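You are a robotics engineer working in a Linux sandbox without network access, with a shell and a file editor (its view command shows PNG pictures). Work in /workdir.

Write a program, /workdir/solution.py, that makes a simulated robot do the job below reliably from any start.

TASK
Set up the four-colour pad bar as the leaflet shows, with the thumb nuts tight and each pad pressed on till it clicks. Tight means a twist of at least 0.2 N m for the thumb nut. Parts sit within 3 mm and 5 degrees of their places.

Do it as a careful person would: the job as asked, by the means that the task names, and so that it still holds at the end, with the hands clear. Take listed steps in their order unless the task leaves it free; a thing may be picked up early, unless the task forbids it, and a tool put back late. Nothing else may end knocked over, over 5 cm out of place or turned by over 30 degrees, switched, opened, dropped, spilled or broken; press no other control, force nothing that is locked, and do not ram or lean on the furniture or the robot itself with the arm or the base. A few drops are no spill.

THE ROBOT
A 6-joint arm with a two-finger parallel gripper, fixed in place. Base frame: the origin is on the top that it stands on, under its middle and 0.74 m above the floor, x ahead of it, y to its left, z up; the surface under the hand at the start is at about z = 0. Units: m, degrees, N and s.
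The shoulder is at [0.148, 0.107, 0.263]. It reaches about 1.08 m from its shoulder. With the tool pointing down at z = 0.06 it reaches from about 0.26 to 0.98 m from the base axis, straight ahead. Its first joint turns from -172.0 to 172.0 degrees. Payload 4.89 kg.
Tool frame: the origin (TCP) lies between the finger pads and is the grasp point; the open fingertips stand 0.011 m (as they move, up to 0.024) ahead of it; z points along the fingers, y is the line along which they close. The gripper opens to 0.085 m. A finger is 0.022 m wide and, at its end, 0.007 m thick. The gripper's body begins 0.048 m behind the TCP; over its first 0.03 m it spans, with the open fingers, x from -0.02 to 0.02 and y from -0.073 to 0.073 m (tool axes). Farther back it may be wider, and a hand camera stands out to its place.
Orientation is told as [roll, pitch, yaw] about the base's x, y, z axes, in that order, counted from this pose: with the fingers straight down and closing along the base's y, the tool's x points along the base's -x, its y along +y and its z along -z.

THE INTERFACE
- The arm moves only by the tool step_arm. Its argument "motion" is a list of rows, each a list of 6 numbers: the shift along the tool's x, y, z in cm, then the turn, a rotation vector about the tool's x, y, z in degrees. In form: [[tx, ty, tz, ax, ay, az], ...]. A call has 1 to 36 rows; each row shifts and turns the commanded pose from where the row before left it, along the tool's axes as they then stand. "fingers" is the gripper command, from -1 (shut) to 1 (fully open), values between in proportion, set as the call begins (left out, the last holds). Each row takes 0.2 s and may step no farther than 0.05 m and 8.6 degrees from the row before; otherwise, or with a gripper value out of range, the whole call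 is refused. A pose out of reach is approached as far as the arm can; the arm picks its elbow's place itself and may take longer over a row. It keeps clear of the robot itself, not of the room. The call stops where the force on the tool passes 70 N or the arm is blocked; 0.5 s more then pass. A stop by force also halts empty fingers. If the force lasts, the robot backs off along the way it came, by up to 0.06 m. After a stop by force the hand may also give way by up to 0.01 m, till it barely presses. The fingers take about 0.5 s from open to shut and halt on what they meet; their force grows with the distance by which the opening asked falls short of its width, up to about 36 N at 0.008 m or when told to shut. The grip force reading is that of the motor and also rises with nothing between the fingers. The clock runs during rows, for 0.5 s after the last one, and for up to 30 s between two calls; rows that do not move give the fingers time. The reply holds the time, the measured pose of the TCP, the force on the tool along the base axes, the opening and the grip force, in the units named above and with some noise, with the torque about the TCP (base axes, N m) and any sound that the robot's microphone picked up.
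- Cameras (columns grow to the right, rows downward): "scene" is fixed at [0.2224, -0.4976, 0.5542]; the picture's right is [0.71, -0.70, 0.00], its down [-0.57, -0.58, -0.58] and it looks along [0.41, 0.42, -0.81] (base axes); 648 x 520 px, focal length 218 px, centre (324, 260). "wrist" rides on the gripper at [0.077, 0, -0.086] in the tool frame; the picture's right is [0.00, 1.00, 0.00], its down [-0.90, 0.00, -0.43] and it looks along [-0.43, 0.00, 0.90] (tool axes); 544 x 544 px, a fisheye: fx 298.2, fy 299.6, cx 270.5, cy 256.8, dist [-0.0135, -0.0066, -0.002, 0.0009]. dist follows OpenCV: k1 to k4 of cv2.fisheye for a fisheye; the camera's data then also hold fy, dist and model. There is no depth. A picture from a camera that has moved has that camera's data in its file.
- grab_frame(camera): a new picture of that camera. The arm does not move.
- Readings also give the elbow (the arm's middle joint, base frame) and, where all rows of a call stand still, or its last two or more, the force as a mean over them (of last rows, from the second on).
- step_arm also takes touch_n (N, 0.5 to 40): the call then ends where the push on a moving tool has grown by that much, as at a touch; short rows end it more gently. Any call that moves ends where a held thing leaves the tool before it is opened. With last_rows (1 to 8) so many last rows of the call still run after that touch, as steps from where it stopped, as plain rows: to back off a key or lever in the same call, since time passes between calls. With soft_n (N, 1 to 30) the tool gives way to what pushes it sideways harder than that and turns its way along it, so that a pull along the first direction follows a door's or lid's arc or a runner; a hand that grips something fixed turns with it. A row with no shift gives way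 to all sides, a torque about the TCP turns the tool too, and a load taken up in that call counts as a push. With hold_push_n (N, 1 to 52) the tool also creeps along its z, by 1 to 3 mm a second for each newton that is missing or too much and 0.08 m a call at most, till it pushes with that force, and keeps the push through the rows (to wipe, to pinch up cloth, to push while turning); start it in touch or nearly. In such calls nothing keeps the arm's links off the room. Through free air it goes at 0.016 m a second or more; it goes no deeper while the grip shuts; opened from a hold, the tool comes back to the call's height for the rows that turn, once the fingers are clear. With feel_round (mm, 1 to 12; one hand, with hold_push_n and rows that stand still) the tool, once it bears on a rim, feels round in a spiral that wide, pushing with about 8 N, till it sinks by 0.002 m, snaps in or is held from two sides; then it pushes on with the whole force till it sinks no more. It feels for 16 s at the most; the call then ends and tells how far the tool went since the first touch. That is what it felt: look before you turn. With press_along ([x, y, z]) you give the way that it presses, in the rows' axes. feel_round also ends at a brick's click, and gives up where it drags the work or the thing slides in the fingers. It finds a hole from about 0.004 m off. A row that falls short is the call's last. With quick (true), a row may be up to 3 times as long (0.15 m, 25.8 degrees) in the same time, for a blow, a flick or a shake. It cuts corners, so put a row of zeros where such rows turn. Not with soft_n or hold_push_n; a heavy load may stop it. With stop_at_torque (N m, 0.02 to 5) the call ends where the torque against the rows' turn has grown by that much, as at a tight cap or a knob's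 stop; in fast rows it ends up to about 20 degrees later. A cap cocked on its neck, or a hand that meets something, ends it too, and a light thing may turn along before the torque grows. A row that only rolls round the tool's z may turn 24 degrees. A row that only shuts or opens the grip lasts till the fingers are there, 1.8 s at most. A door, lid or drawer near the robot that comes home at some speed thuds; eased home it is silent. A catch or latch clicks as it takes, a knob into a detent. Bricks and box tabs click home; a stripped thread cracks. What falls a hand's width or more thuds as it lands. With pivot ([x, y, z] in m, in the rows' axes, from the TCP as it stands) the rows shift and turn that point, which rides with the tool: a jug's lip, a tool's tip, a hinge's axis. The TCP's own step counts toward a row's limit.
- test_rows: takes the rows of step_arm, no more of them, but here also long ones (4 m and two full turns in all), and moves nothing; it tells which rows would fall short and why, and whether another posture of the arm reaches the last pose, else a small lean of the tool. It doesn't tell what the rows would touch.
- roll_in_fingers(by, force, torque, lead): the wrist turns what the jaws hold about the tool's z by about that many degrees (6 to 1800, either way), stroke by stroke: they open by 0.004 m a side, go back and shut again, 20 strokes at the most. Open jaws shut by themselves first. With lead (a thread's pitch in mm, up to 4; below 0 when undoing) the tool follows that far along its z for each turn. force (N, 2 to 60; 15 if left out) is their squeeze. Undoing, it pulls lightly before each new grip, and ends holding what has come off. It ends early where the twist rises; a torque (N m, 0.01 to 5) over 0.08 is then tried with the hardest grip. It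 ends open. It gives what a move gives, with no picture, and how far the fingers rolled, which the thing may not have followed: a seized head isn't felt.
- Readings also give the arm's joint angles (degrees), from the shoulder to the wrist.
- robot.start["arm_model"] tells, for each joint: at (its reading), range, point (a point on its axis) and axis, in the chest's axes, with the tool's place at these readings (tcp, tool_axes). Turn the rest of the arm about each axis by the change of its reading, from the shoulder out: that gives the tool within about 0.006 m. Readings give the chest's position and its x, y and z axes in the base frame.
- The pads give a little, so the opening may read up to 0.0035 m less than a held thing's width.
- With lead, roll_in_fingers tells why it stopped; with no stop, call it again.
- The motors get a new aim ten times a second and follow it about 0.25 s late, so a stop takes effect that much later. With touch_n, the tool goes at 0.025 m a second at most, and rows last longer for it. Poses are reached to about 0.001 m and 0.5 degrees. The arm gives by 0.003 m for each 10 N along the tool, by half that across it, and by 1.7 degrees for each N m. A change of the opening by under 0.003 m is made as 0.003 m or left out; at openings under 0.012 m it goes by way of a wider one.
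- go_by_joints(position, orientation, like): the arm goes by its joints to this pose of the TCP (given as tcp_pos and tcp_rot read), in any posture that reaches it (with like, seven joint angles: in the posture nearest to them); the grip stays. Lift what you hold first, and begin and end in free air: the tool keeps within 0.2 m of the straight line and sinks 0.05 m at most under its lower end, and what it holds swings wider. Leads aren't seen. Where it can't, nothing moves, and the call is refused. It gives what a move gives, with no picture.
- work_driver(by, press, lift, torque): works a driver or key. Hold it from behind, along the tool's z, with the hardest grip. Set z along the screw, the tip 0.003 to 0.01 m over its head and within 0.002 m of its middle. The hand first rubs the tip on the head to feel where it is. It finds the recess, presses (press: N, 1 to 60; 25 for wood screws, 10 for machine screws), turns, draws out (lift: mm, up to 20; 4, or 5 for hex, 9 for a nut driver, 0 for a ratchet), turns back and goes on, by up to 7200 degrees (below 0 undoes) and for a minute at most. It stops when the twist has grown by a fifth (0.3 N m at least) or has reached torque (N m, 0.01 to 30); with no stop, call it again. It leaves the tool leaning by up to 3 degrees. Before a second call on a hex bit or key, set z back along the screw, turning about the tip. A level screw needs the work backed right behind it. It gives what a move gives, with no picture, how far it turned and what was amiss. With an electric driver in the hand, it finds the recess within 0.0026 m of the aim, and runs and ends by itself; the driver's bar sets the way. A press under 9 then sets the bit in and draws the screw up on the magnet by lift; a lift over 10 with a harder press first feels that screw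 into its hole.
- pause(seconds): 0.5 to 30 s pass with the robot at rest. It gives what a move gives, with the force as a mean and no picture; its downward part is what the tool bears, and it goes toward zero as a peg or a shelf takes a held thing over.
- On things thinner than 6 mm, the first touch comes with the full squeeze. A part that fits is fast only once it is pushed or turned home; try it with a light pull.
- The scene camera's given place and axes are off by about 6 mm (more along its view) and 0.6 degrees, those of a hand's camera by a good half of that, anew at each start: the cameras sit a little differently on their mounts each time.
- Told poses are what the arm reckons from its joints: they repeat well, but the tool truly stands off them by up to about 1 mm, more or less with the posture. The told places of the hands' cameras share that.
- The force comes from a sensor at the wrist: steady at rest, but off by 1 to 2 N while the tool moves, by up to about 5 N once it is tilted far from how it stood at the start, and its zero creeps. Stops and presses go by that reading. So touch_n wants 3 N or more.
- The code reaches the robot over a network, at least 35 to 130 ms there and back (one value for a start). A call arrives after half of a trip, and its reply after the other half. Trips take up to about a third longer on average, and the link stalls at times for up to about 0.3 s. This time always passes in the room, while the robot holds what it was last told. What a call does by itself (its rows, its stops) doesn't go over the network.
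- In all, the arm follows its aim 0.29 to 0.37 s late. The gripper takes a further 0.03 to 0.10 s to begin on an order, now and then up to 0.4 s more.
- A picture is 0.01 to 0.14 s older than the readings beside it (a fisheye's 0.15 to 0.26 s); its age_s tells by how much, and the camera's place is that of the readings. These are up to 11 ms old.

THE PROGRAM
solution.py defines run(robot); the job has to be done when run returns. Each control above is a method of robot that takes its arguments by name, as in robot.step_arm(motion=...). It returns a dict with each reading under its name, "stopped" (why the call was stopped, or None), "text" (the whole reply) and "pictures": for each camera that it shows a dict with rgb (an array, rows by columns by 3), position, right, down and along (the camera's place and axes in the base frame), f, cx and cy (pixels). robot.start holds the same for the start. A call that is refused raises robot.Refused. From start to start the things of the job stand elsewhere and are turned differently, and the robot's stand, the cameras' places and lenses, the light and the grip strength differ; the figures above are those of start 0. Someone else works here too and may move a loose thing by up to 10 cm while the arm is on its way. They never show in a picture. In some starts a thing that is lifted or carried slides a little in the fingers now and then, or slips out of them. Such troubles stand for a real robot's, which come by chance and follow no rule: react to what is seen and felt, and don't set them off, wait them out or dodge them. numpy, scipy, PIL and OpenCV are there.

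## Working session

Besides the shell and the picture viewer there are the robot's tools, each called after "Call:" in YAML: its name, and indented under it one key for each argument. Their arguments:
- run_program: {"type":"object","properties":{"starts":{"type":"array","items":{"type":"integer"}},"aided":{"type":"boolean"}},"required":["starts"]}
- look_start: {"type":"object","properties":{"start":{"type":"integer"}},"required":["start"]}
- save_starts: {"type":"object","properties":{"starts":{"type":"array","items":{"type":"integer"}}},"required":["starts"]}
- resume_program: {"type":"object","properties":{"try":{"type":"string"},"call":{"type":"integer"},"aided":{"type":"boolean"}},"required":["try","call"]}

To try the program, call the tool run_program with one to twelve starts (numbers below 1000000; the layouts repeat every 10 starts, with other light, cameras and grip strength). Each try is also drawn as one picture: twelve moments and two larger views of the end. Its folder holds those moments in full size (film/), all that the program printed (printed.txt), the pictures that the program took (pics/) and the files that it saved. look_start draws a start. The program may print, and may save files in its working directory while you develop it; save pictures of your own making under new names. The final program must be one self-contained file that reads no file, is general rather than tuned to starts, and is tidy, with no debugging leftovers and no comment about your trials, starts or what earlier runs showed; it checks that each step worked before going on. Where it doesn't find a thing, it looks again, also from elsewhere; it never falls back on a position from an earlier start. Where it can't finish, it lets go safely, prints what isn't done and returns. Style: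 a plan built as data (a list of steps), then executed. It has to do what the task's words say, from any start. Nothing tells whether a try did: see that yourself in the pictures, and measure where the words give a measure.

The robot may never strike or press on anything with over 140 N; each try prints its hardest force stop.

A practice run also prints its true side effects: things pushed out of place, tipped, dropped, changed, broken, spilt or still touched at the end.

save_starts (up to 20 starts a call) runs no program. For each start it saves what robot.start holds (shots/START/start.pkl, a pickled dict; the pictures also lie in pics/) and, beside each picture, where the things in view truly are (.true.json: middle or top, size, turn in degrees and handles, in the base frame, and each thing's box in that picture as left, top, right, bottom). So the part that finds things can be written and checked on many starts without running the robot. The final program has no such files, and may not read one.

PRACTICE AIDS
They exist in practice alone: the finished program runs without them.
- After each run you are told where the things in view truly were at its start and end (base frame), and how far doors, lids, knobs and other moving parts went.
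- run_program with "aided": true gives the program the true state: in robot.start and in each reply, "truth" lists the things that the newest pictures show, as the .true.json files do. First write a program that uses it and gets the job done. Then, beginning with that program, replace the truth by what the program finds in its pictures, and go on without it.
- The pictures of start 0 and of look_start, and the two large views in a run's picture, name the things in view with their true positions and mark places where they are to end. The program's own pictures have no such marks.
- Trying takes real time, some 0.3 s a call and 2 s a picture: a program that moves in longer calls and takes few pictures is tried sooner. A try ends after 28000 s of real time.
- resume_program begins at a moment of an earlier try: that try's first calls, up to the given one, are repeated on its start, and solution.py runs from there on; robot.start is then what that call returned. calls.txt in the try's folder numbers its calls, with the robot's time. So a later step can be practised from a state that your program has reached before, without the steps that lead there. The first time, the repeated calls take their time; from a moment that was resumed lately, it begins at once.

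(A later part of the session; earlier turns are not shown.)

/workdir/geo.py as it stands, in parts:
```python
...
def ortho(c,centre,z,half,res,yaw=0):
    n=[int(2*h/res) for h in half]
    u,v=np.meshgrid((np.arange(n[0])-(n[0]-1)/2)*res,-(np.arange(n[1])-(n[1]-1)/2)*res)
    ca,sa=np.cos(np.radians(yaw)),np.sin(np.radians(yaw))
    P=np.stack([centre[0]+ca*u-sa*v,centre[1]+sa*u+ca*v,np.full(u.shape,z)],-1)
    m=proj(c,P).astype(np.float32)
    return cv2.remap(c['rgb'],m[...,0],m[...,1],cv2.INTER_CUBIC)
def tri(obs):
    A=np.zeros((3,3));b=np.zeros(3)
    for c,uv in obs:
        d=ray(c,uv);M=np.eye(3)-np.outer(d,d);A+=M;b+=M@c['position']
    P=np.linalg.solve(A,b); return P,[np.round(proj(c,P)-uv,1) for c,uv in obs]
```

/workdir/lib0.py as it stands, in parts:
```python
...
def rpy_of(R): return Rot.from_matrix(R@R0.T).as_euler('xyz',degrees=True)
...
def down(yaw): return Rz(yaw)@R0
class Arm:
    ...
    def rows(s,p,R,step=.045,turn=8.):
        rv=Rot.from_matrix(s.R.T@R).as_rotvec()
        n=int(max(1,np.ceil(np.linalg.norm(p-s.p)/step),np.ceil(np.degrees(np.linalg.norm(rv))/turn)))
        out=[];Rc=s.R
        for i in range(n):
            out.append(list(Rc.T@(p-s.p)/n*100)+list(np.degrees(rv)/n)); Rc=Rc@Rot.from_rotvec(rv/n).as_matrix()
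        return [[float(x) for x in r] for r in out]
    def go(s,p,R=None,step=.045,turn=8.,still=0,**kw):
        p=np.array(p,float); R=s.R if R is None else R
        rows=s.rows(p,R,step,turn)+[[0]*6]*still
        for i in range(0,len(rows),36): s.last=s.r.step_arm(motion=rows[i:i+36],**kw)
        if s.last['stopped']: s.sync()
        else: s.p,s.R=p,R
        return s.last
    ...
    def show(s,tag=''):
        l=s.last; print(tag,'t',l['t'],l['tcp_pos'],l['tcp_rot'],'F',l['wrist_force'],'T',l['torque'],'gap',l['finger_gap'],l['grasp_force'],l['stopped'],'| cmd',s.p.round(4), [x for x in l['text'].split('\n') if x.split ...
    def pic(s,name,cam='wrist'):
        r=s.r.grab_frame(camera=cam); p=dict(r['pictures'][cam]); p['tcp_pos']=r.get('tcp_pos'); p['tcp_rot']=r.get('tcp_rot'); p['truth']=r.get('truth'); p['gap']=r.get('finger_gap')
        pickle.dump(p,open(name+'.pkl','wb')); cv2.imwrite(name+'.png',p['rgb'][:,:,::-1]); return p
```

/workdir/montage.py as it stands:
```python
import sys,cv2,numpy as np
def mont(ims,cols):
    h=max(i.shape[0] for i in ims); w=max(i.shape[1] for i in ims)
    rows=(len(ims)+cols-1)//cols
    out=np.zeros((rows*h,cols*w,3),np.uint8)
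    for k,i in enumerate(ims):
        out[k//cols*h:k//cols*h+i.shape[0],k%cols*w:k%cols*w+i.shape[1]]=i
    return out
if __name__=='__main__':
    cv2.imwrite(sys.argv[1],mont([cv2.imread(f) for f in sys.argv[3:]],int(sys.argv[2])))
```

View /workdir/v/a.png

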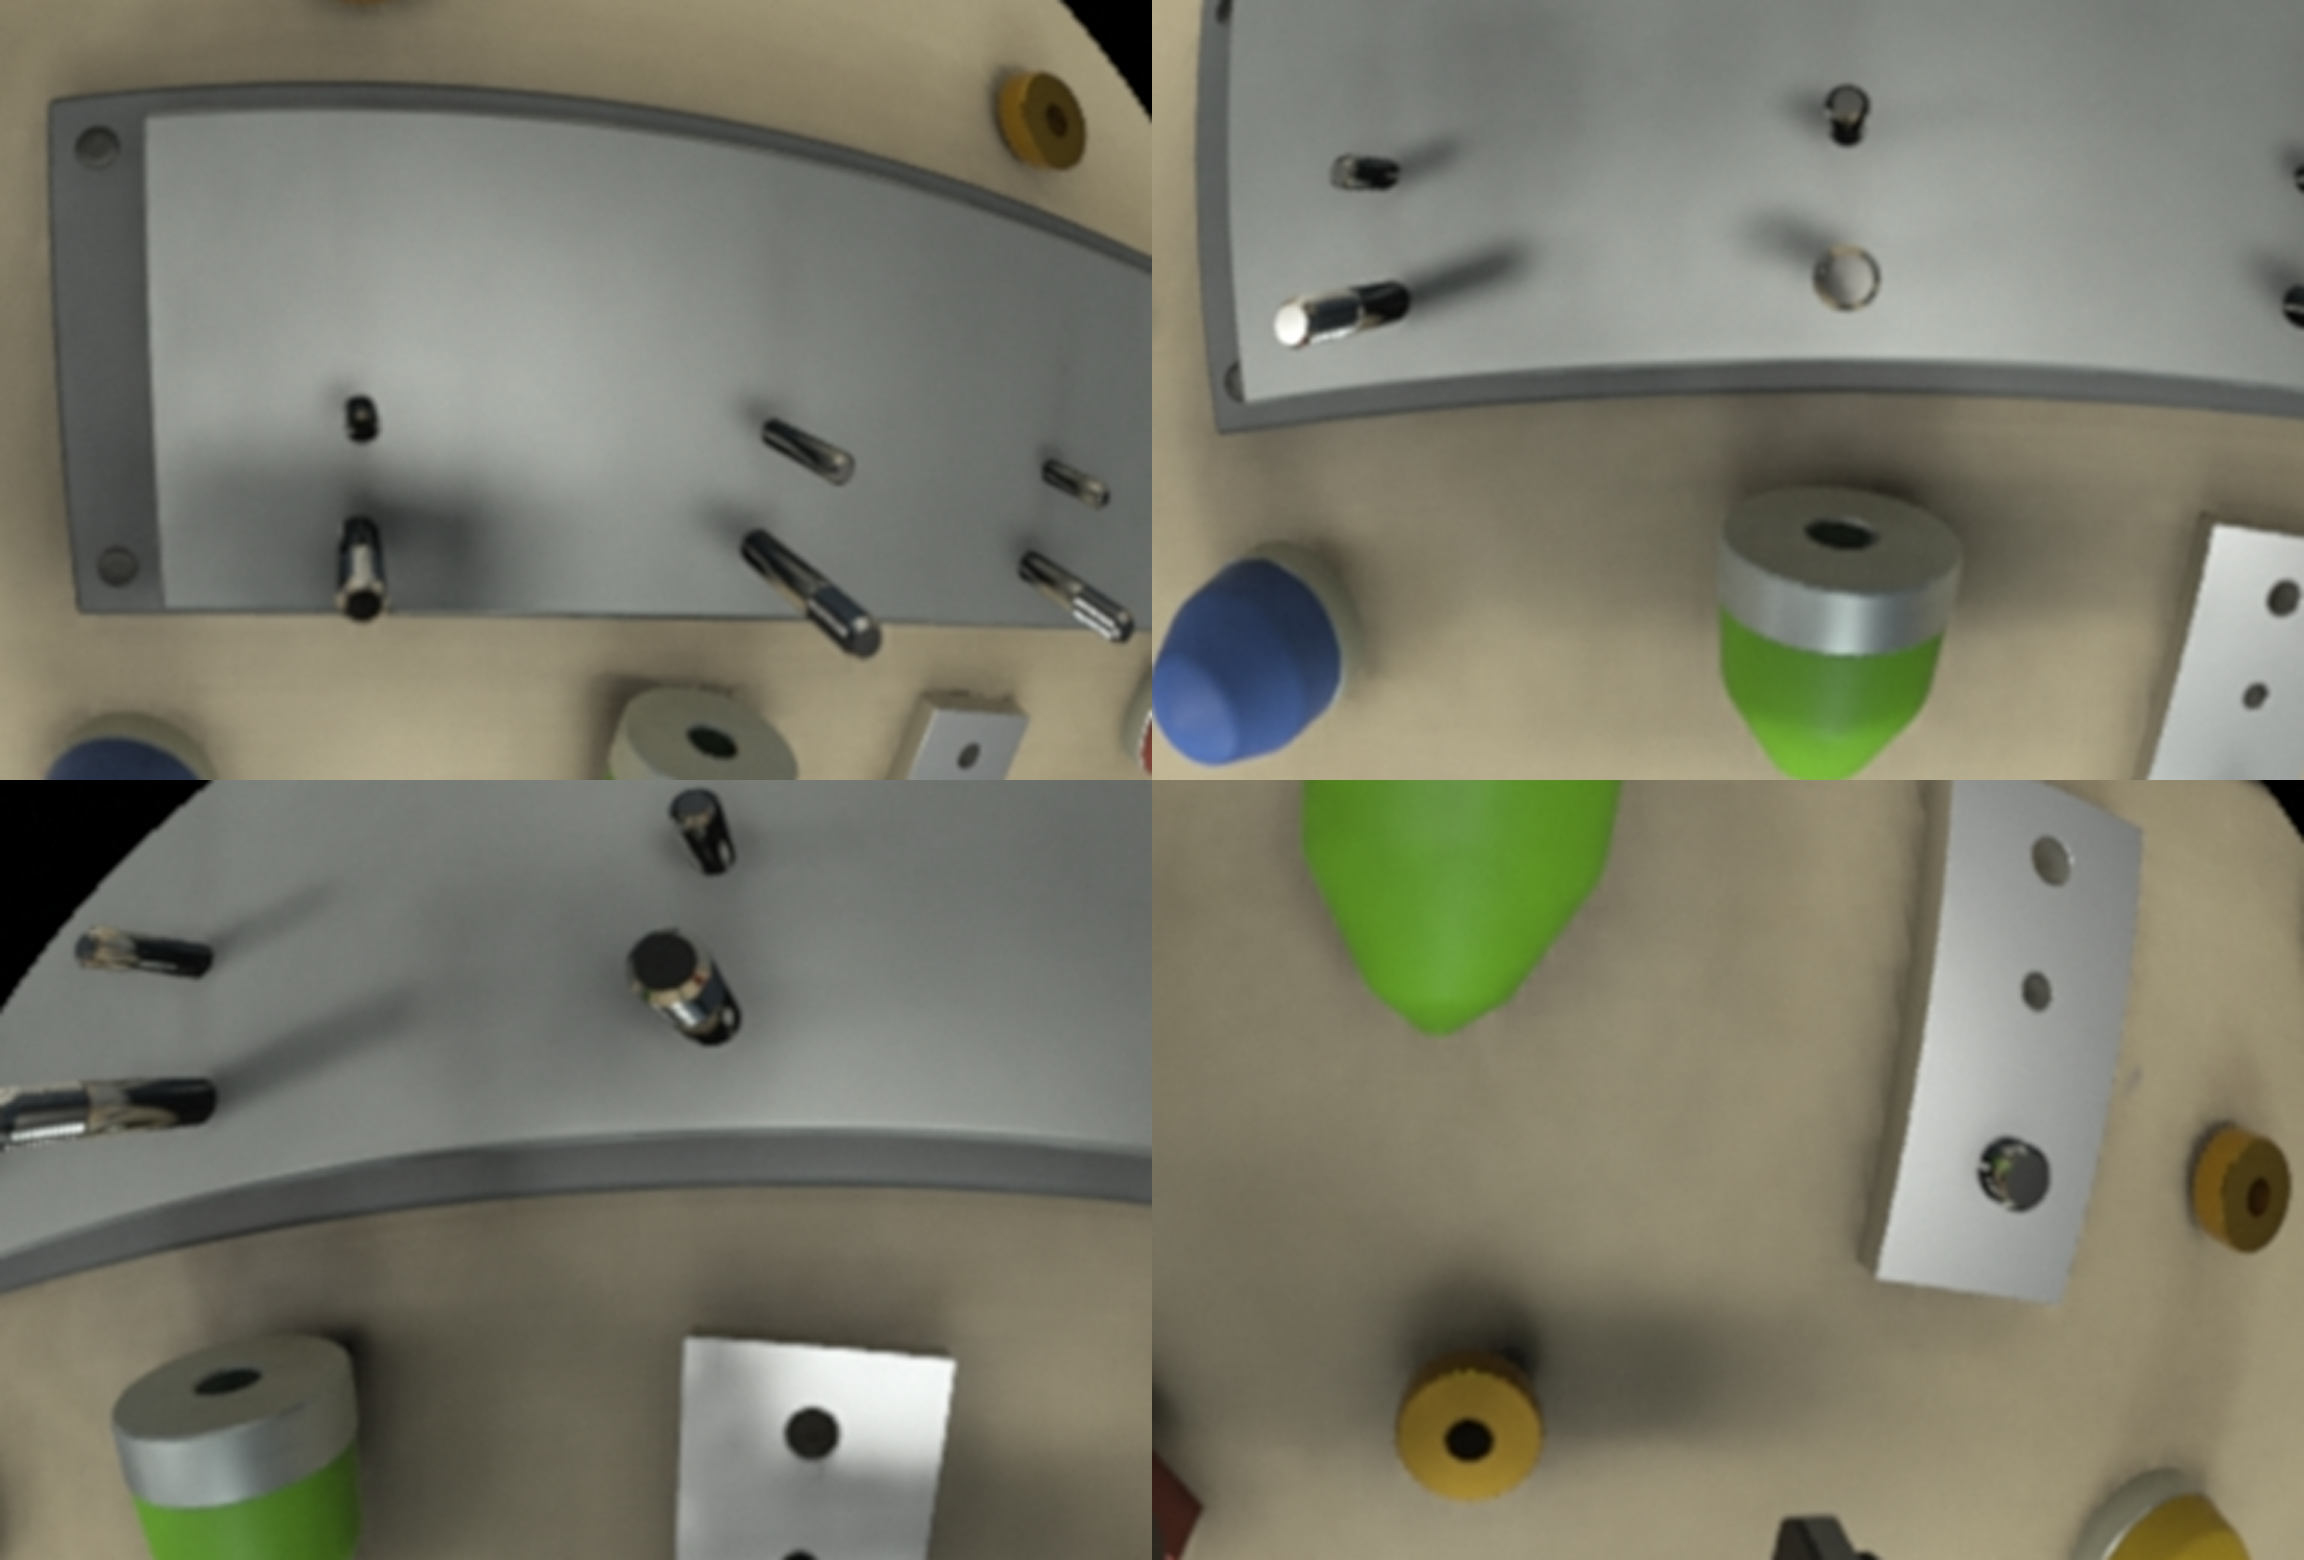

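```bash
cd /workdir; python3 -c "
from geo import *
from montage import mont
np.set_printoptions(precision=4,suppress=True)
P=[pickle.load(open(f'runs/003_start5/p{i}.pkl','rb')) for i in range(8)]
a=lambda x,y:(P[1],np.array([160+(x-1)/3,40+(y-1)/3]))
b=lambda x,y:(P[3],np.array([40+(x-1153)/3,40+(y-1)/3]))
c=lambda x,y:(P[4],np.array([(x-1)/3,(y-781)/3]))
for n,o in dict(flFL=[a(80,612),b(1222,432)],topFL=[a(166,606),b(1245,402)],s1=[a(362,604),b(1292,326)],s2=[a(862,637),b(1847,278)],p2=[a(838,467),b(1848,103),c(90,946)],p1=[a(361,420),b(1347,172)],s3=[a(1117,627),c(664,960)],p3=[a(1097,492),c(694,806)],p2b=[a(775,432),c(197,960)],s2b=[a(757,545),c(195,1101)],s3b=[a(1035,566),c(712,1018)]).items(): print(n,*tri(o))
ims=[ortho(P[i],(.12,.56),z,(.22,.08),.0004,90) for i,z in ((0,.02),(1,.02),(2,.02),(0,.006))]
ims+=[np.hstack([ortho(P[4],(.222,.652),.008,(.06,.04),.0002,-5),ortho(P[6],(.329,.453),.02,(.05,.04),.0002,-146+90)])]
ims+=[np.hstack([ortho(P[5],(.296,.557),.013,(.04,.04),.0002,0),ortho(P[1],(.089,.347),.008,(.06,.04),.0002,114-90)])]
cv2.imwrite('v/a.png',mont(ims,2)[:,:,::-1])
"
```

```text
flFL [0.1487 0.4127 0.0067] [array([ 0.3, -0.6]), array([-0.3,  0.6])]
topFL [0.1402 0.4364 0.0251] [array([ 0., -0.]), array([-0.,  0.])]
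s1 [0.1261 0.4742 0.0582] [array([ 0.1, -0.3]), array([-0.1,  0.2])]
s2 [0.1264 0.5567 0.0686] [array([ 0.3, -0.4]), array([-0.4,  0.6])]
p2 [0.1019 0.5566 0.0518] [array([ 1.1, -1. ]), array([-0.9, -0. ]), array([-0. ,  1.5])]
p1 [0.1013 0.4742 0.0384] [array([-0. ,  0.1]), array([ 0. , -0.1])]
s3 [0.1264 0.6381 0.0601] [array([ 1. , -1.5]), array([-1.6,  3.8])]
p3 [0.1019 0.6387 0.043 ] [array([ 0.7, -0.8]), array([-0.8,  1.9])]
p2b [0.1016 0.5566 0.0256] [array([ 0.5, -0.9]), array([-0.3,  1.1])]
s2b [0.1255 0.5561 0.0253] [array([ 0.3, -0.5]), array([-0.2,  0.7])]
s3b [0.1263 0.6392 0.0262] [array([ 0.2, -0.2]), array([-0.2,  0.5])]
```

View /workdir/v/a.png

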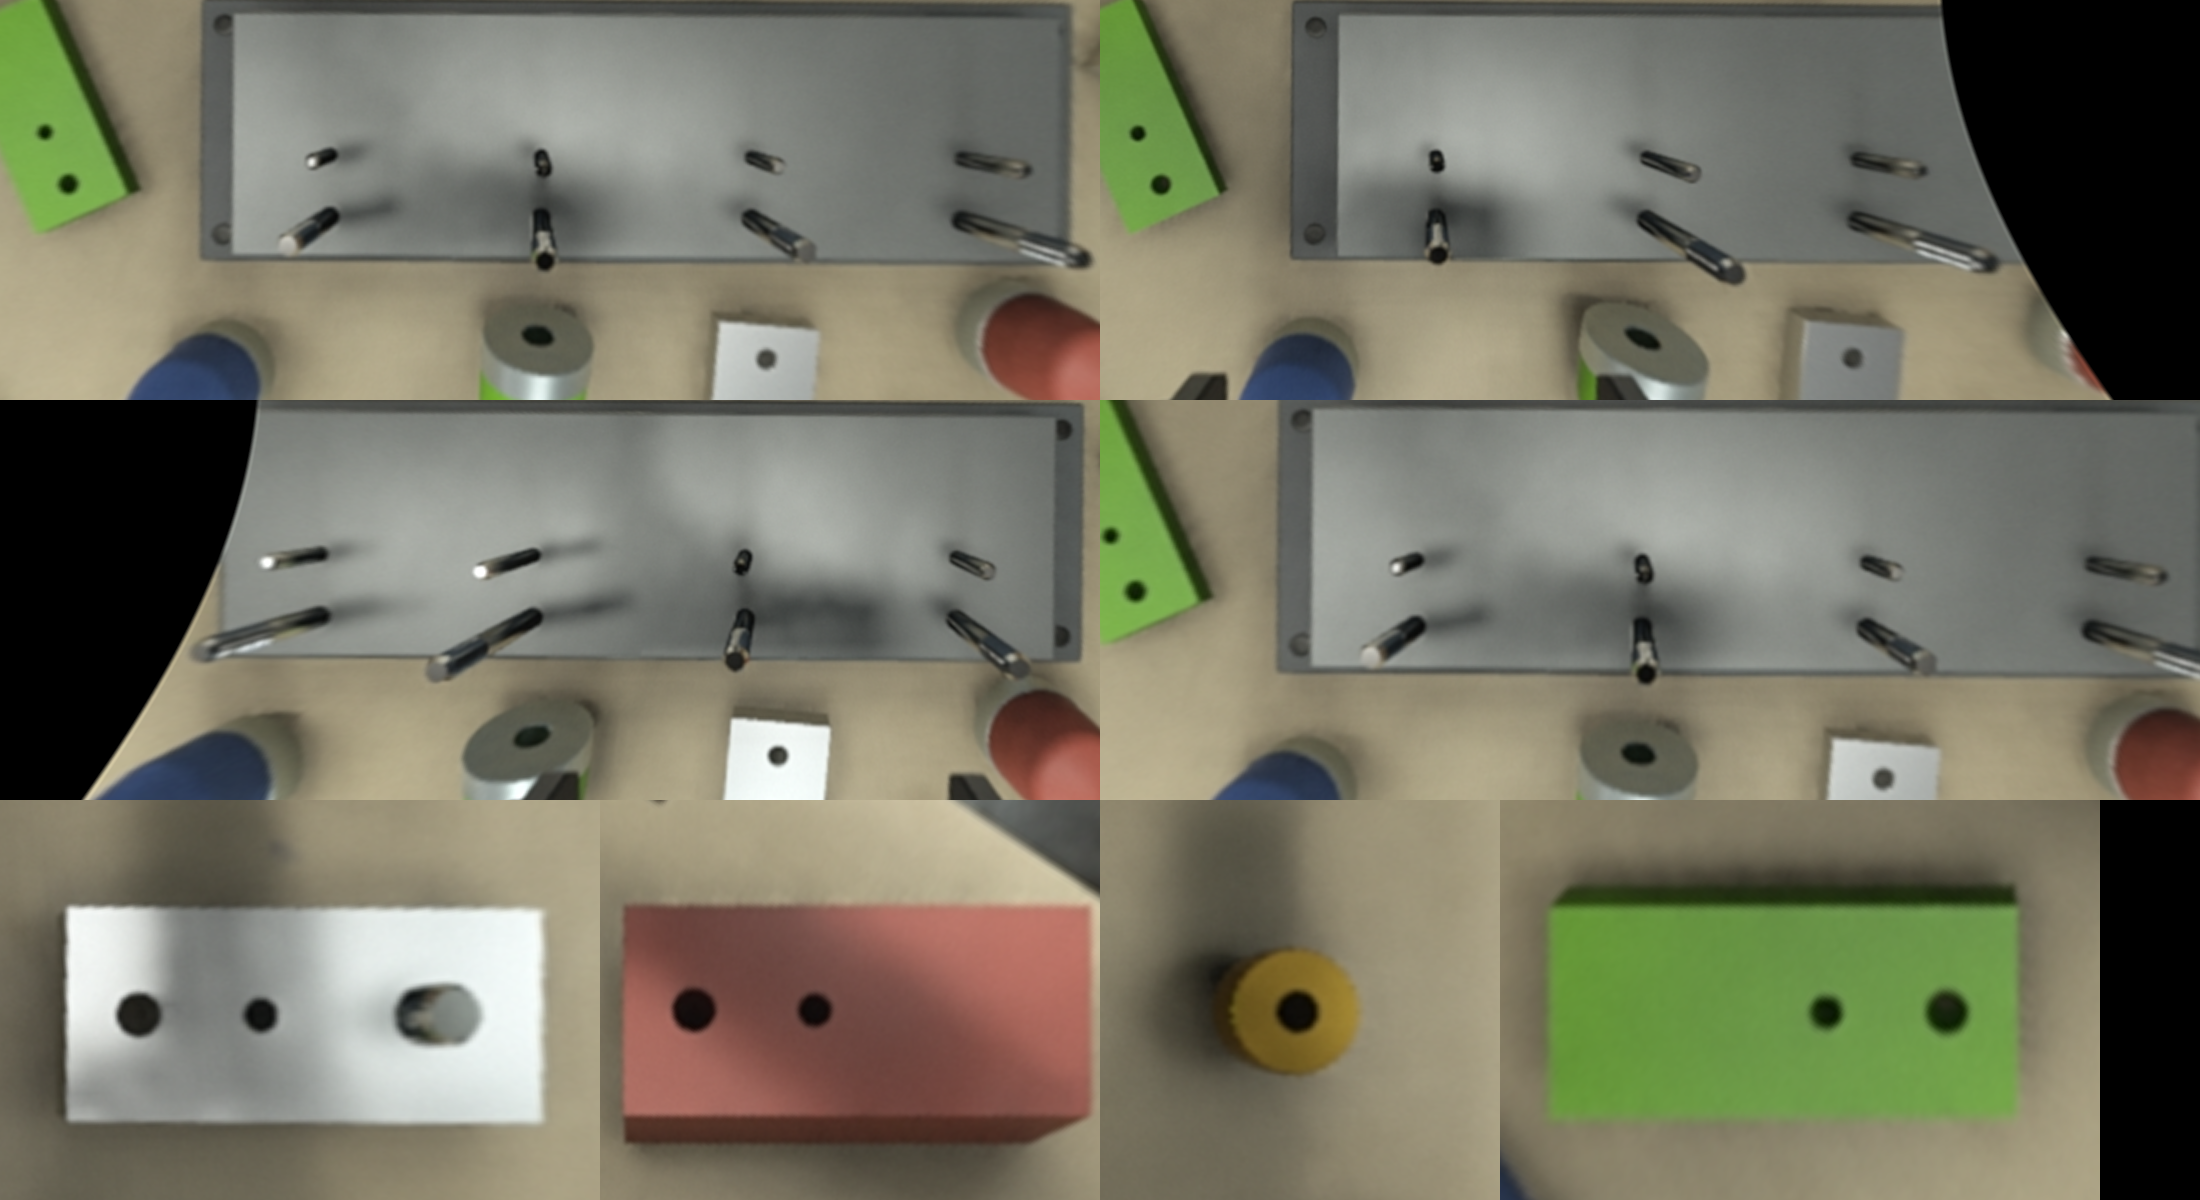

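```bash
cd /workdir; cat lib0.py > solution.py; cat >> solution.py <<'E'
def run(robot):
    a=Arm(robot)
    T=robot.start['truth']; T=T['things'] if isinstance(T,dict) else T
    json.dump(T,open('truth.json','w'))
    C=np.array([t['centre'] for t in T]); m=C.mean(0)
    u=np.linalg.svd((C-m)[:,:2])[2][0]
    if u@m[:2]<0: u=-u
    base=np.degrees(np.arctan2(u[1],u[0]))
    rng=np.random.default_rng(int(abs(a.p[0])*1e4))
    def goyaw(p,yaw,tilt=0):
        y0=rpy_of(a.R)[2]
        if abs((yaw-y0+180)%360-180)>100: a.go((a.p+p)/2,down(base))
        a.go(p,down(yaw),still=3)
    a.go([a.p[0],a.p[1],.33])
    k=0
    for yaw in (base+90,base-90):
        for s in (-.22,0,.24) if yaw>base else (.24,0,-.22):
            c=m[:2]+u*s; r=np.linalg.norm(c-[.06,0]); c=np.array([.06,0])+(c-[.06,0])/r*np.clip(r,.33,.86)
            goyaw(np.array([*c,.33]),yaw); a.pic(f's{k}'); k+=1
    a.pic('again0'); a.pic('again1'); a.pic('scene','scene')
    order=np.argsort((C-m)[:,:2]@u)
    for n,i in enumerate(order):
        c=C[i,:2]+rng.normal(0,.01,2); r=np.linalg.norm(c-[.06,0]); c=np.array([.06,0])+(c-[.06,0])/r*np.clip(r,.28,.88)
        goyaw(np.array([*c,.15]),base+rng.uniform(-60,60)); a.pic(f'h{n}')
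        if a.last['stopped']: a.show('stopped')
    a.go([*m[:2],.2],down(base))
    for i in (order[0],order[-1]):
        for yaw in (0,90,-90,160):
            b=np.degrees(np.arctan2(C[i,1],C[i,0]-.06))
            r=robot.test_rows(motion=a.rows(np.array([*C[i,:2],.2]),down(b+yaw),1,60)+[[0,0,17.5,0,0,0]])
            print(C[i],yaw,r['text'],list(r.keys()))
E
```

```text
(no output)
```

Call:
run_program:
  starts: [0,1,2,3,4,6,7,8,9,15]
  aided: true

```text
start 0: the program ran to its end; ended at 64 s after 58 calls; force stops 0; side effects: none; picture: runs/004_start0/film.png
truly, at the start (base frame, m): spacer block middle [0.359, -0.168, 0.004], turned -139.0 degrees; pad holder middle [0.586, -0.753, 0.009], turned -54.0 degrees; spacer block middle [0.19, -0.323, 0.01], turned -162.0 degrees; pad holder middle [0.698, -0.443, 0.009], turned -148.0 degrees; spacer block middle [0.212, -0.19, 0.006], turned -68.0 degrees; pad holder middle [0.725, -0.794, 0.009], turned 158.0 degrees; spacer block middle [0.292, -0.256, 0.008], turned 138.0 degrees; pad holder middle [0.698, -0.642, 0.009], turned 94.0 degrees; thumb nut middle [0.363, -0.535, 0.007], turned -11.0 degrees; silicone pad middle [0.472, -0.325, 0.02], turned 4.0 degrees; thumb nut middle [0.522, -0.386, 0.007], turned 141.0 degrees; silicone pad middle [0.311, -0.625, 0.022], turned -145.0 degrees; thumb nut middle [0.418, -0.607, 0.007], turned 137.0 degrees; silicone pad middle [0.247, -0.544, 0.026], turned -43.0 degrees; thumb nut middle [0.436, -0.551, 0.007], turned 36.0 degrees; silicone pad middle [0.571, -0.578, 0.024], turned 42.0 degrees
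truly, at the end (base frame, m): spacer block middle [0.359, -0.168, 0.004], turned -139.0 degrees; pad holder middle [0.586, -0.753, 0.009], turned -54.0 degrees; spacer block middle [0.19, -0.323, 0.01], turned -162.0 degrees; pad holder middle [0.698, -0.443, 0.009], turned -148.0 degrees; spacer block middle [0.212, -0.19, 0.006], turned -68.0 degrees; pad holder middle [0.725, -0.794, 0.009], turned 158.0 degrees; spacer block middle [0.292, -0.256, 0.008], turned 138.0 degrees; pad holder middle [0.698, -0.642, 0.009], turned 94.0 degrees; thumb nut middle [0.363, -0.535, 0.007], turned -11.0 degrees; silicone pad middle [0.472, -0.325, 0.02], turned 4.0 degrees; thumb nut middle [0.522, -0.386, 0.007], turned 141.0 degrees; silicone pad middle [0.311, -0.625, 0.022], turned -145.0 degrees; thumb nut middle [0.418, -0.607, 0.007], turned 137.0 degrees; silicone pad middle [0.247, -0.544, 0.026], turned -43.0 degrees; thumb nut middle [0.436, -0.551, 0.007], turned 36.0 degrees; silicone pad middle [0.571, -0.578, 0.024], turned 42.0 degrees
[ 0.212 -0.19   0.006] 0 would fall short: row 2 (row 2: the arm would meet the robot's body; short by 0.108 m and 0.0 degrees; another posture of the arm reaches the last pose) ['stopped', 'text', 'would fall short', 'truth', 'pictures']
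[ 0.212 -0.19   0.006] 90 would fall short: row 3 (row 3: the arm would meet the robot's body; short by 0.108 m and 0.0 degrees; another posture of the arm reaches the last pose) ['stopped', 'text', 'would fall short', 'truth', 'pictures']
[ 0.212 -0.19   0.006] -90 would fall short: row 3 (row 3: the arm would meet the robot's body; short by 0.108 m and 0.0 degrees; another posture of the arm reaches the last pose) ['stopped', 'text', 'would fall short', 'truth', 'pictures']
[ 0.212 -0.19   0.006] 160 would fall short: row 3, 4 (row 3: joint 6 at its end (1 is at the shoulder); short by 0.032 m and 14.0 degrees; no clear posture reaches the last pose from here; it does with the tool turned by [-10.0, 28.0, 0.0] degrees about the base axes) ['stopped', 'text', 'would fall short', 'truth', 'pictures']
[ 0.725 -0.794  0.009] 0 would fall short: row 1, 2 (row 1: joint 3 at its end (1 is at the shoulder); short by 0.129 m and 0.0 degrees; no clear posture reaches the last pose from here) ['stopped', 'text', 'would fall short', 'truth', 'pictures']
[ 0.725 -0.794  0.009] 90 would fall short: row 2, 3 (row 2: joint 3 at its end (1 is at the shoulder); short by 0.129 m and 27.0 degrees; no clear posture reaches the last pose from here) ['stopped', 'text', 'would fall short', 'truth', 'pictures']
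[ 0.725 -0.794  0.009] -90 would fall short: row 2, 3 (row 2: joint 3 at its end (1 is at the shoulder); short by 0.129 m and 28.0 degrees; no clear posture reaches the last pose from here) ['stopped', 'text', 'would fall short', 'truth', 'pictures']
[ 0.725 -0.794  0.009] 160 would fall short: row 3, 4 (row 3: joint 3 at its end (1 is at the shoulder); short by 0.129 m and 48.0 degrees; no clear posture reaches the last pose from here) ['stopped', 'text', 'would fall short', 'truth', 'pictures']

start 1: the program ran to its end; ended at 69 s after 59 calls; force stops 0; side effects: none; picture: runs/004_start1/film.png
truly, at the start (base frame, m): spacer block middle [0.364, -0.13, 0.004], turned 71.0 degrees; pad holder middle [0.897, -0.191, 0.009], turned 60.0 degrees; spacer block middle [0.42, -0.283, 0.01], turned -50.0 degrees; pad holder middle [1.028, -0.228, 0.009], turned 0.0 degrees; spacer block middle [0.229, -0.023, 0.006], turned -25.0 degrees; pad holder middle [0.618, -0.192, 0.009], turned 87.0 degrees; spacer block middle [0.229, -0.25, 0.008], turned -4.0 degrees; pad holder middle [0.94, -0.019, 0.009], turned 144.0 degrees; thumb nut middle [0.55, -0.296, 0.007], turned -87.0 degrees; silicone pad middle [0.736, -0.296, 0.02], turned -75.0 degrees; thumb nut middle [0.748, -0.198, 0.007], turned 59.0 degrees; silicone pad middle [0.807, -0.051, 0.022], turned -104.0 degrees; thumb nut middle [0.64, -0.349, 0.007], turned -86.0 degrees; silicone pad middle [0.617, -0.274, 0.026], turned -44.0 degrees; thumb nut middle [0.63, -0.021, 0.007], turned 16.0 degrees; silicone pad middle [0.418, 0.002, 0.024], turned -151.0 degrees
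truly, at the end (base frame, m): spacer block middle [0.364, -0.13, 0.004], turned 71.0 degrees; pad holder middle [0.897, -0.191, 0.009], turned 60.0 degrees; spacer block middle [0.42, -0.283, 0.01], turned -50.0 degrees; pad holder middle [1.028, -0.228, 0.009], turned 0.0 degrees; spacer block middle [0.229, -0.023, 0.006], turned -25.0 degrees; pad holder middle [0.618, -0.192, 0.009], turned 87.0 degrees; spacer block middle [0.229, -0.25, 0.008], turned -4.0 degrees; pad holder middle [0.94, -0.019, 0.009], turned 144.0 degrees; thumb nut middle [0.55, -0.296, 0.007], turned -87.0 degrees; silicone pad middle [0.736, -0.296, 0.02], turned -75.0 degrees; thumb nut middle [0.748, -0.198, 0.007], turned 59.0 degrees; silicone pad middle [0.807, -0.051, 0.022], turned -104.0 degrees; thumb nut middle [0.64, -0.349, 0.007], turned -86.0 degrees; silicone pad middle [0.617, -0.274, 0.026], turned -44.0 degrees; thumb nut middle [0.63, -0.021, 0.007], turned 16.0 degrees; silicone pad middle [0.418, 0.002, 0.024], turned -151.0 degrees
[ 0.229 -0.023  0.006] 0 would fall short: row 1, 2 (row 1: the arm would meet the robot's body; short by 0.025 m and 0.0 degrees; no clear posture reaches the last pose from here; it does with the tool turned by [2.0, 15.0, 0.0] degrees about the base axes) ['stopped', 'text', 'would fall short', 'truth', 'pictures']
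[ 0.229 -0.023  0.006] 90 would fall short: row 2, 3 (row 2: the arm would meet the robot's body; short by 0.027 m and 6.0 degrees; no clear posture reaches the last pose from here; it does with the tool turned by [-9.0, 12.0, 0.0] degrees about the base axes) ['stopped', 'text', 'would fall short', 'truth', 'pictures']
[ 0.229 -0.023  0.006] -90 would fall short: row 2, 3 (row 2: the arm would meet the robot's body; short by 0.032 m and 7.0 degrees; no clear posture reaches the last pose from here; it does with the tool turned by [4.0, 30.0, 0.0] degrees about the base axes) ['stopped', 'text', 'would fall short', 'truth', 'pictures']
[ 0.229 -0.023  0.006] 160 would fall short: row 3, 4 (row 3: joint 6 at its end (1 is at the shoulder); short by 0.062 m and 23.0 degrees; no clear posture reaches the last pose from here; it does with the tool turned by [-13.0, 7.0, 0.0] degrees about the base axes) ['stopped', 'text', 'would fall short', 'truth', 'pictures']
[ 1.028 -0.228  0.009] 0 would fall short: row 1, 2 (row 1: joint 3 at its end (1 is at the shoulder); short by 0.087 m and 2.0 degrees; no clear posture reaches the last pose from here) ['stopped', 'text', 'would fall short', 'truth', 'pictures']
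[ 1.028 -0.228  0.009] 90 would fall short: row 2, 3 (row 2: joint 3 at its end (1 is at the shoulder); short by 0.088 m and 17.0 degrees; no clear posture reaches the last pose from here) ['stopped', 'text', 'would fall short', 'truth', 'pictures']
[ 1.028 -0.228  0.009] -90 would fall short: row 2, 3 (row 2: joint 3 at its end (1 is at the shoulder); short by 0.087 m and 21.0 degrees; no clear posture reaches the last pose from here) ['stopped', 'text', 'would fall short', 'truth', 'pictures']
[ 1.028 -0.228  0.009] 160 would fall short: row 3, 4 (row 3: joint 3 at its end (1 is at the shoulder); short by 0.087 m and 31.0 degrees; no clear posture reaches the last pose from here) ['stopped', 'text', 'would fall short', 'truth', 'pictures']

start 2: the program ran to its end; ended at 69 s after 58 calls; force stops 0; side effects: none; picture: runs/004_start2/film.png
truly, at the start (base frame, m): spacer block middle [0.284, -0.164, 0.004], turned -82.0 degrees; pad holder middle [0.76, -0.189, 0.009], turned 179.0 degrees; spacer block middle [0.462, -0.255, 0.01], turned -52.0 degrees; pad holder middle [0.861, -0.008, 0.009], turned -179.0 degrees; spacer block middle [0.272, -0.028, 0.006], turned 3.0 degrees; pad holder middle [0.654, -0.168, 0.009], turned 39.0 degrees; spacer block middle [0.331, -0.28, 0.008], turned 21.0 degrees; pad holder middle [0.996, -0.112, 0.009], turned -82.0 degrees; thumb nut middle [0.398, 0.112, 0.007], turned -20.0 degrees; silicone pad middle [0.841, -0.132, 0.02], turned 132.0 degrees; thumb nut middle [0.319, 0.069, 0.007], turned -91.0 degrees; silicone pad middle [0.459, -0.157, 0.022], turned 166.0 degrees; thumb nut middle [0.393, 0.031, 0.007], turned -155.0 degrees; silicone pad middle [0.354, -0.034, 0.026],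 turned 157.0 degrees; thumb nut middle [0.973, -0.28, 0.007], turned 105.0 degrees; silicone pad middle [0.619, -0.285, 0.024], turned 44.0 degrees
truly, at the end (base frame, m): spacer block middle [0.284, -0.164, 0.004], turned -82.0 degrees; pad holder middle [0.76, -0.189, 0.009], turned 179.0 degrees; spacer block middle [0.462, -0.255, 0.01], turned -52.0 degrees; pad holder middle [0.861, -0.008, 0.009], turned -179.0 degrees; spacer block middle [0.272, -0.028, 0.006], turned 3.0 degrees; pad holder middle [0.654, -0.168, 0.009], turned 39.0 degrees; spacer block middle [0.331, -0.28, 0.008], turned 21.0 degrees; pad holder middle [0.996, -0.112, 0.009], turned -82.0 degrees; thumb nut middle [0.398, 0.112, 0.007], turned -20.0 degrees; silicone pad middle [0.841, -0.132, 0.02], turned 132.0 degrees; thumb nut middle [0.319, 0.069, 0.007], turned -91.0 degrees; silicone pad middle [0.459, -0.157, 0.022], turned 166.0 degrees; thumb nut middle [0.393, 0.031, 0.007], turned -155.0 degrees; silicone pad middle [0.354, -0.034, 0.026], turned 157.0 degrees; thumb nut middle [0.973, -0.28, 0.007], turned 105.0 degrees; silicone pad middle [0.619, -0.285, 0.024], turned 44.0 degrees
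[ 0.272 -0.028  0.006] 0 would fall short: row 2 (row 2: the arm would meet the robot's body; short by 0.137 m and 0.0 degrees; another posture of the arm reaches the last pose) ['stopped', 'text', 'would fall short', 'truth', 'pictures']
[ 0.272 -0.028  0.006] 90 would fall short: row 3 (row 3: the arm would meet the robot's body; short by 0.137 m and 0.0 degrees; another posture of the arm reaches the last pose) ['stopped', 'text', 'would fall short', 'truth', 'pictures']
[ 0.272 -0.028  0.006] -90 would fall short: row 3 (row 3: the arm would meet the robot's body; short by 0.137 m and 0.0 degrees; another posture of the arm reaches the last pose) ['stopped', 'text', 'would fall short', 'truth', 'pictures']
[ 0.272 -0.028  0.006] 160 would fall short: row 3, 4 (row 3: joint 6 at its end (1 is at the shoulder); short by 0.034 m and 19.0 degrees; another posture of the arm reaches the last pose) ['stopped', 'text', 'would fall short', 'truth', 'pictures']
[ 0.973 -0.28   0.007] 0 would fall short: row 1, 2 (row 1: joint 3 at its end (1 is at the shoulder); short by 0.048 m and 1.0 degrees; no clear posture reaches the last pose from here; it does with the tool turned by [-9.0, -29.0, 0.0] degrees about the base axes) ['stopped', 'text', 'would fall short', 'truth', 'pictures']
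[ 0.973 -0.28   0.007] 90 would fall short: row 2, 3 (row 2: joint 3 at its end (1 is at the shoulder); short by 0.047 m and 8.0 degrees; no clear posture reaches the last pose from here; it does with the tool turned by [-9.0, -29.0, 0.0] degrees about the base axes) ['stopped', 'text', 'would fall short', 'truth', 'pictures']
[ 0.973 -0.28   0.007] -90 would fall short: row 2, 3 (row 2: joint 3 at its end (1 is at the shoulder); short by 0.048 m and 10.0 degrees; no clear posture reaches the last pose from here; it does with the tool turned by [-9.0, -29.0, 0.0] degrees about the base axes) ['stopped', 'text', 'would fall short', 'truth', 'pictures']
[ 0.973 -0.28   0.007] 160 would fall short: row 3, 4 (row 3: joint 3 at its end (1 is at the shoulder); short by 0.048 m and 16.0 degrees; no clear posture reaches the last pose from here; it does with the tool turned by [4.0, -30.0, 0.0] degrees about the base axes) ['stopped', 'text', 'would fall short', 'truth', 'pictures']

start 3: the program ran to its end; ended at 67 s after 59 calls; force stops 0; side effects: none; picture: runs/004_start3/film.png
truly, at the start (base frame, m): spacer block middle [0.259, -0.196, 0.004], turned 14.0 degrees; pad holder middle [0.455, -0.703, 0.009], turned -151.0 degrees; spacer block middle [-0.04, -0.258, 0.01], turned -50.0 degrees; pad holder middle [0.632, -0.781, 0.009], turned 119.0 degrees; spacer block middle [0.136, -0.421, 0.006], turned -79.0 degrees; pad holder middle [0.593, -0.61, 0.009], turned 21.0 degrees; spacer block middle [0.132, -0.566, 0.008], turned -151.0 degrees; pad holder middle [0.367, -0.597, 0.009], turned 6.0 degrees; thumb nut middle [0.196, -0.271, 0.007], turned -72.0 degrees; silicone pad middle [0.206, -0.511, 0.02], turned -76.0 degrees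; thumb nut middle [0.276, -0.666, 0.007], turned -6.0 degrees; silicone pad middle [0.384, -0.739, 0.022], turned 150.0 degrees; thumb nut middle [0.307, -0.709, 0.007], turned -4.0 degrees; silicone pad middle [0.387, -0.339, 0.026], turned -167.0 degrees; thumb nut middle [0.006, -0.388, 0.007], turned 117.0 degrees; silicone pad middle [0.409, -0.824, 0.024], turned 26.0 degrees
truly, at the end (base frame, m): spacer block middle [0.259, -0.196, 0.004], turned 14.0 degrees; pad holder middle [0.455, -0.703, 0.009], turned -151.0 degrees; spacer block middle [-0.04, -0.258, 0.01], turned -50.0 degrees; pad holder middle [0.632, -0.781, 0.009], turned 119.0 degrees; spacer block middle [0.136, -0.421, 0.006], turned -79.0 degrees; pad holder middle [0.593, -0.61, 0.009], turned 21.0 degrees; spacer block middle [0.132, -0.566, 0.008], turned -151.0 degrees; pad holder middle [0.367, -0.597, 0.009], turned 6.0 degrees; thumb nut middle [0.196, -0.271, 0.007], turned -72.0 degrees; silicone pad middle [0.206, -0.511, 0.02], turned -76.0 degrees; thumb nut middle [0.276, -0.666, 0.007], turned -6.0 degrees; silicone pad middle [0.384, -0.739, 0.022], turned 150.0 degrees; thumb nut middle [0.307, -0.709, 0.007], turned -4.0 degrees; silicone pad middle [0.387, -0.339, 0.026], turned -167.0 degrees; thumb nut middle [0.006, -0.388, 0.007], turned 117.0 degrees; silicone pad middle [0.409, -0.824, 0.024], turned 26.0 degrees
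[-0.04  -0.258  0.01 ] 0 would fall short: row 1, 2, 3 (row 1: the arm would meet the robot's body; short by 0.014 m and 2.0 degrees; no clear posture reaches the last pose from here) ['stopped', 'text', 'would fall short', 'truth', 'pictures']
[-0.04  -0.258  0.01 ] 90 would fall short: row 1, 2 (row 1: the arm would meet the robot's body; short by 0.231 m and 14.0 degrees; no clear posture reaches the last pose from here) ['stopped', 'text', 'would fall short', 'truth', 'pictures']
[-0.04  -0.258  0.01 ] -90 would fall short: row 2, 3, 4 (row 2: the arm would meet the robot's body; short by 0.086 m and 31.0 degrees; no clear posture reaches the last pose from here) ['stopped', 'text', 'would fall short', 'truth', 'pictures']
[-0.04  -0.258  0.01 ] 160 would fall short: row 1, 2, 3 (row 1: the arm would meet the robot's body; short by 0.014 m and 3.0 degrees; no clear posture reaches the last pose from here) ['stopped', 'text', 'would fall short', 'truth', 'pictures']
[ 0.632 -0.781  0.009] 0 would fall short: row 1, 2 (row 1: joint 3 at its end (1 is at the shoulder); short by 0.106 m and 1.0 degrees; no clear posture reaches the last pose from here; it does with the tool turned by [-26.0, -14.0, 0.0] degrees about the base axes) ['stopped', 'text', 'would fall short', 'truth', 'pictures']
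[ 0.632 -0.781  0.009] 90 would fall short: row 2, 3 (row 2: joint 3 at its end (1 is at the shoulder); short by 0.106 m and 21.0 degrees; no clear posture reaches the last pose from here; it does with the tool turned by [-26.0, -14.0, 0.0] degrees about the base axes) ['stopped', 'text', 'would fall short', 'truth', 'pictures']
[ 0.632 -0.781  0.009] -90 would fall short: row 2, 3 (row 2: joint 3 at its end (1 is at the shoulder); short by 0.106 m and 24.0 degrees; no clear posture reaches the last pose from here; it does with the tool turned by [-26.0, -14.0, 0.0] degrees about the base axes) ['stopped', 'text', 'would fall short', 'truth', 'pictures']
[ 0.632 -0.781  0.009] 160 would fall short: row 3, 4 (row 3: joint 3 at its end (1 is at the shoulder); short by 0.107 m and 39.0 degrees; no clear posture reaches the last pose from here) ['stopped', 'text', 'would fall short', 'truth', 'pictures']

start 4: the program ran to its end; ended at 69 s after 60 calls; force stops 0; side effects: none; picture: runs/004_start4/film.png
truly, at the start (base frame, m): spacer block middle [0.555, 0.02, 0.004], turned -33.0 degrees; pad holder middle [0.673, -0.341, 0.009], turned 100.0 degrees; spacer block middle [0.22, -0.303, 0.01], turned 44.0 degrees; pad holder middle [0.844, -0.334, 0.009], turned 74.0 degrees; spacer block middle [0.384, -0.107, 0.006], turned 3.0 degrees; pad holder middle [1.061, -0.198, 0.009], turned -32.0 degrees; spacer block middle [0.474, -0.253, 0.008], turned -159.0 degrees; pad holder middle [0.833, -0.024, 0.009], turned 112.0 degrees; thumb nut middle [0.387, -0.212, 0.007], turned 156.0 degrees; silicone pad middle [0.835, -0.225, 0.02], turned -153.0 degrees; thumb nut middle [0.453, 0.049, 0.007], turned -34.0 degrees; silicone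 pad middle [0.945, -0.288, 0.022], turned -157.0 degrees; thumb nut middle [0.564, -0.268, 0.007], turned -79.0 degrees; silicone pad middle [0.269, -0.129, 0.026], turned 1.0 degrees; thumb nut middle [0.431, -0.001, 0.007], turned -81.0 degrees; silicone pad middle [0.627, -0.211, 0.024], turned -93.0 degrees
truly, at the end (base frame, m): spacer block middle [0.555, 0.02, 0.004], turned -33.0 degrees; pad holder middle [0.673, -0.341, 0.009], turned 100.0 degrees; spacer block middle [0.22, -0.303, 0.01], turned 44.0 degrees; pad holder middle [0.844, -0.334, 0.009], turned 74.0 degrees; spacer block middle [0.384, -0.107, 0.006], turned 3.0 degrees; pad holder middle [1.061, -0.198, 0.009], turned -32.0 degrees; spacer block middle [0.474, -0.253, 0.008], turned -159.0 degrees; pad holder middle [0.833, -0.024, 0.009], turned 112.0 degrees; thumb nut middle [0.387, -0.212, 0.007], turned 156.0 degrees; silicone pad middle [0.835, -0.225, 0.02], turned -153.0 degrees; thumb nut middle [0.453, 0.049, 0.007], turned -34.0 degrees; silicone pad middle [0.945, -0.288, 0.022], turned -157.0 degrees; thumb nut middle [0.564, -0.268, 0.007], turned -79.0 degrees; silicone pad middle [0.269, -0.129, 0.026], turned 1.0 degrees; thumb nut middle [0.431, -0.001, 0.007], turned -81.0 degrees; silicone pad middle [0.627, -0.211, 0.024], turned -93.0 degrees
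[ 0.22  -0.303  0.01 ] 0 every row is in reach ['stopped', 'text', 'every row is in reach', 'truth', 'pictures']
[ 0.22  -0.303  0.01 ] 90 every row is in reach ['stopped', 'text', 'every row is in reach', 'truth', 'pictures']
[ 0.22  -0.303  0.01 ] -90 every row is in reach ['stopped', 'text', 'every row is in reach', 'truth', 'pictures']
[ 0.22  -0.303  0.01 ] 160 would fall short: row 2, 3 (row 2: joint 6 at its end (1 is at the shoulder); short by 0.017 m and 5.0 degrees; another posture of the arm reaches the last pose) ['stopped', 'text', 'would fall short', 'truth', 'pictures']
[ 1.061 -0.198  0.009] 0 would fall short: row 1, 2 (row 1: joint 3 at its end (1 is at the shoulder); short by 0.114 m and 0.0 degrees; no clear posture reaches the last pose from here) ['stopped', 'text', 'would fall short', 'truth', 'pictures']
[ 1.061 -0.198  0.009] 90 would fall short: row 2, 3 (row 2: joint 3 at its end (1 is at the shoulder); short by 0.114 m and 22.0 degrees; no clear posture reaches the last pose from here) ['stopped', 'text', 'would fall short', 'truth', 'pictures']
[ 1.061 -0.198  0.009] -90 would fall short: row 2, 3 (row 2: joint 3 at its end (1 is at the shoulder); short by 0.114 m and 22.0 degrees; no clear posture reaches the last pose from here) ['stopped', 'text', 'would fall short', 'truth', 'pictures']
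[ 1.061 -0.198  0.009] 160 would fall short: row 3, 4 (row 3: joint 3 at its end (1 is at the shoulder); short by 0.113 m and 38.0 degrees; no clear posture reaches the last pose from here) ['stopped', 'text', 'would fall short', 'truth', 'pictures']

start 6: the program ran to its end; ended at 68 s after 58 calls; force stops 0; side effects: none; picture: runs/004_start6/film.png
truly, at the start (base frame, m): spacer block middle [0.267, -0.266, 0.004], turned -156.0 degrees; pad holder middle [0.642, -0.302, 0.009], turned -1.0 degrees; spacer block middle [0.449, -0.232, 0.01], turned -121.0 degrees; pad holder middle [0.991, -0.212, 0.009], turned -93.0 degrees; spacer block middle [0.355, 0.091, 0.006], turned 19.0 degrees; pad holder middle [0.844, -0.229, 0.009], turned -89.0 degrees; spacer block middle [0.309, -0.138, 0.008], turned -25.0 degrees; pad holder middle [0.935, -0.001, 0.009], turned -77.0 degrees; thumb nut middle [0.546, -0.176, 0.007], turned -125.0 degrees; silicone pad middle [0.563, -0.262, 0.02], turned 18.0 degrees; thumb nut middle [0.483, -0.326, 0.007], turned -27.0 degrees; silicone pad middle [0.735, -0.326, 0.022], turned 79.0 degrees; thumb nut middle [0.364, -0.25, 0.007], turned 173.0 degrees; silicone pad middle [0.398, -0.326, 0.026], turned -4.0 degrees; thumb nut middle [0.661, -0.208, 0.007], turned 174.0 degrees; silicone pad middle [0.746, -0.194, 0.024], turned -82.0 degrees
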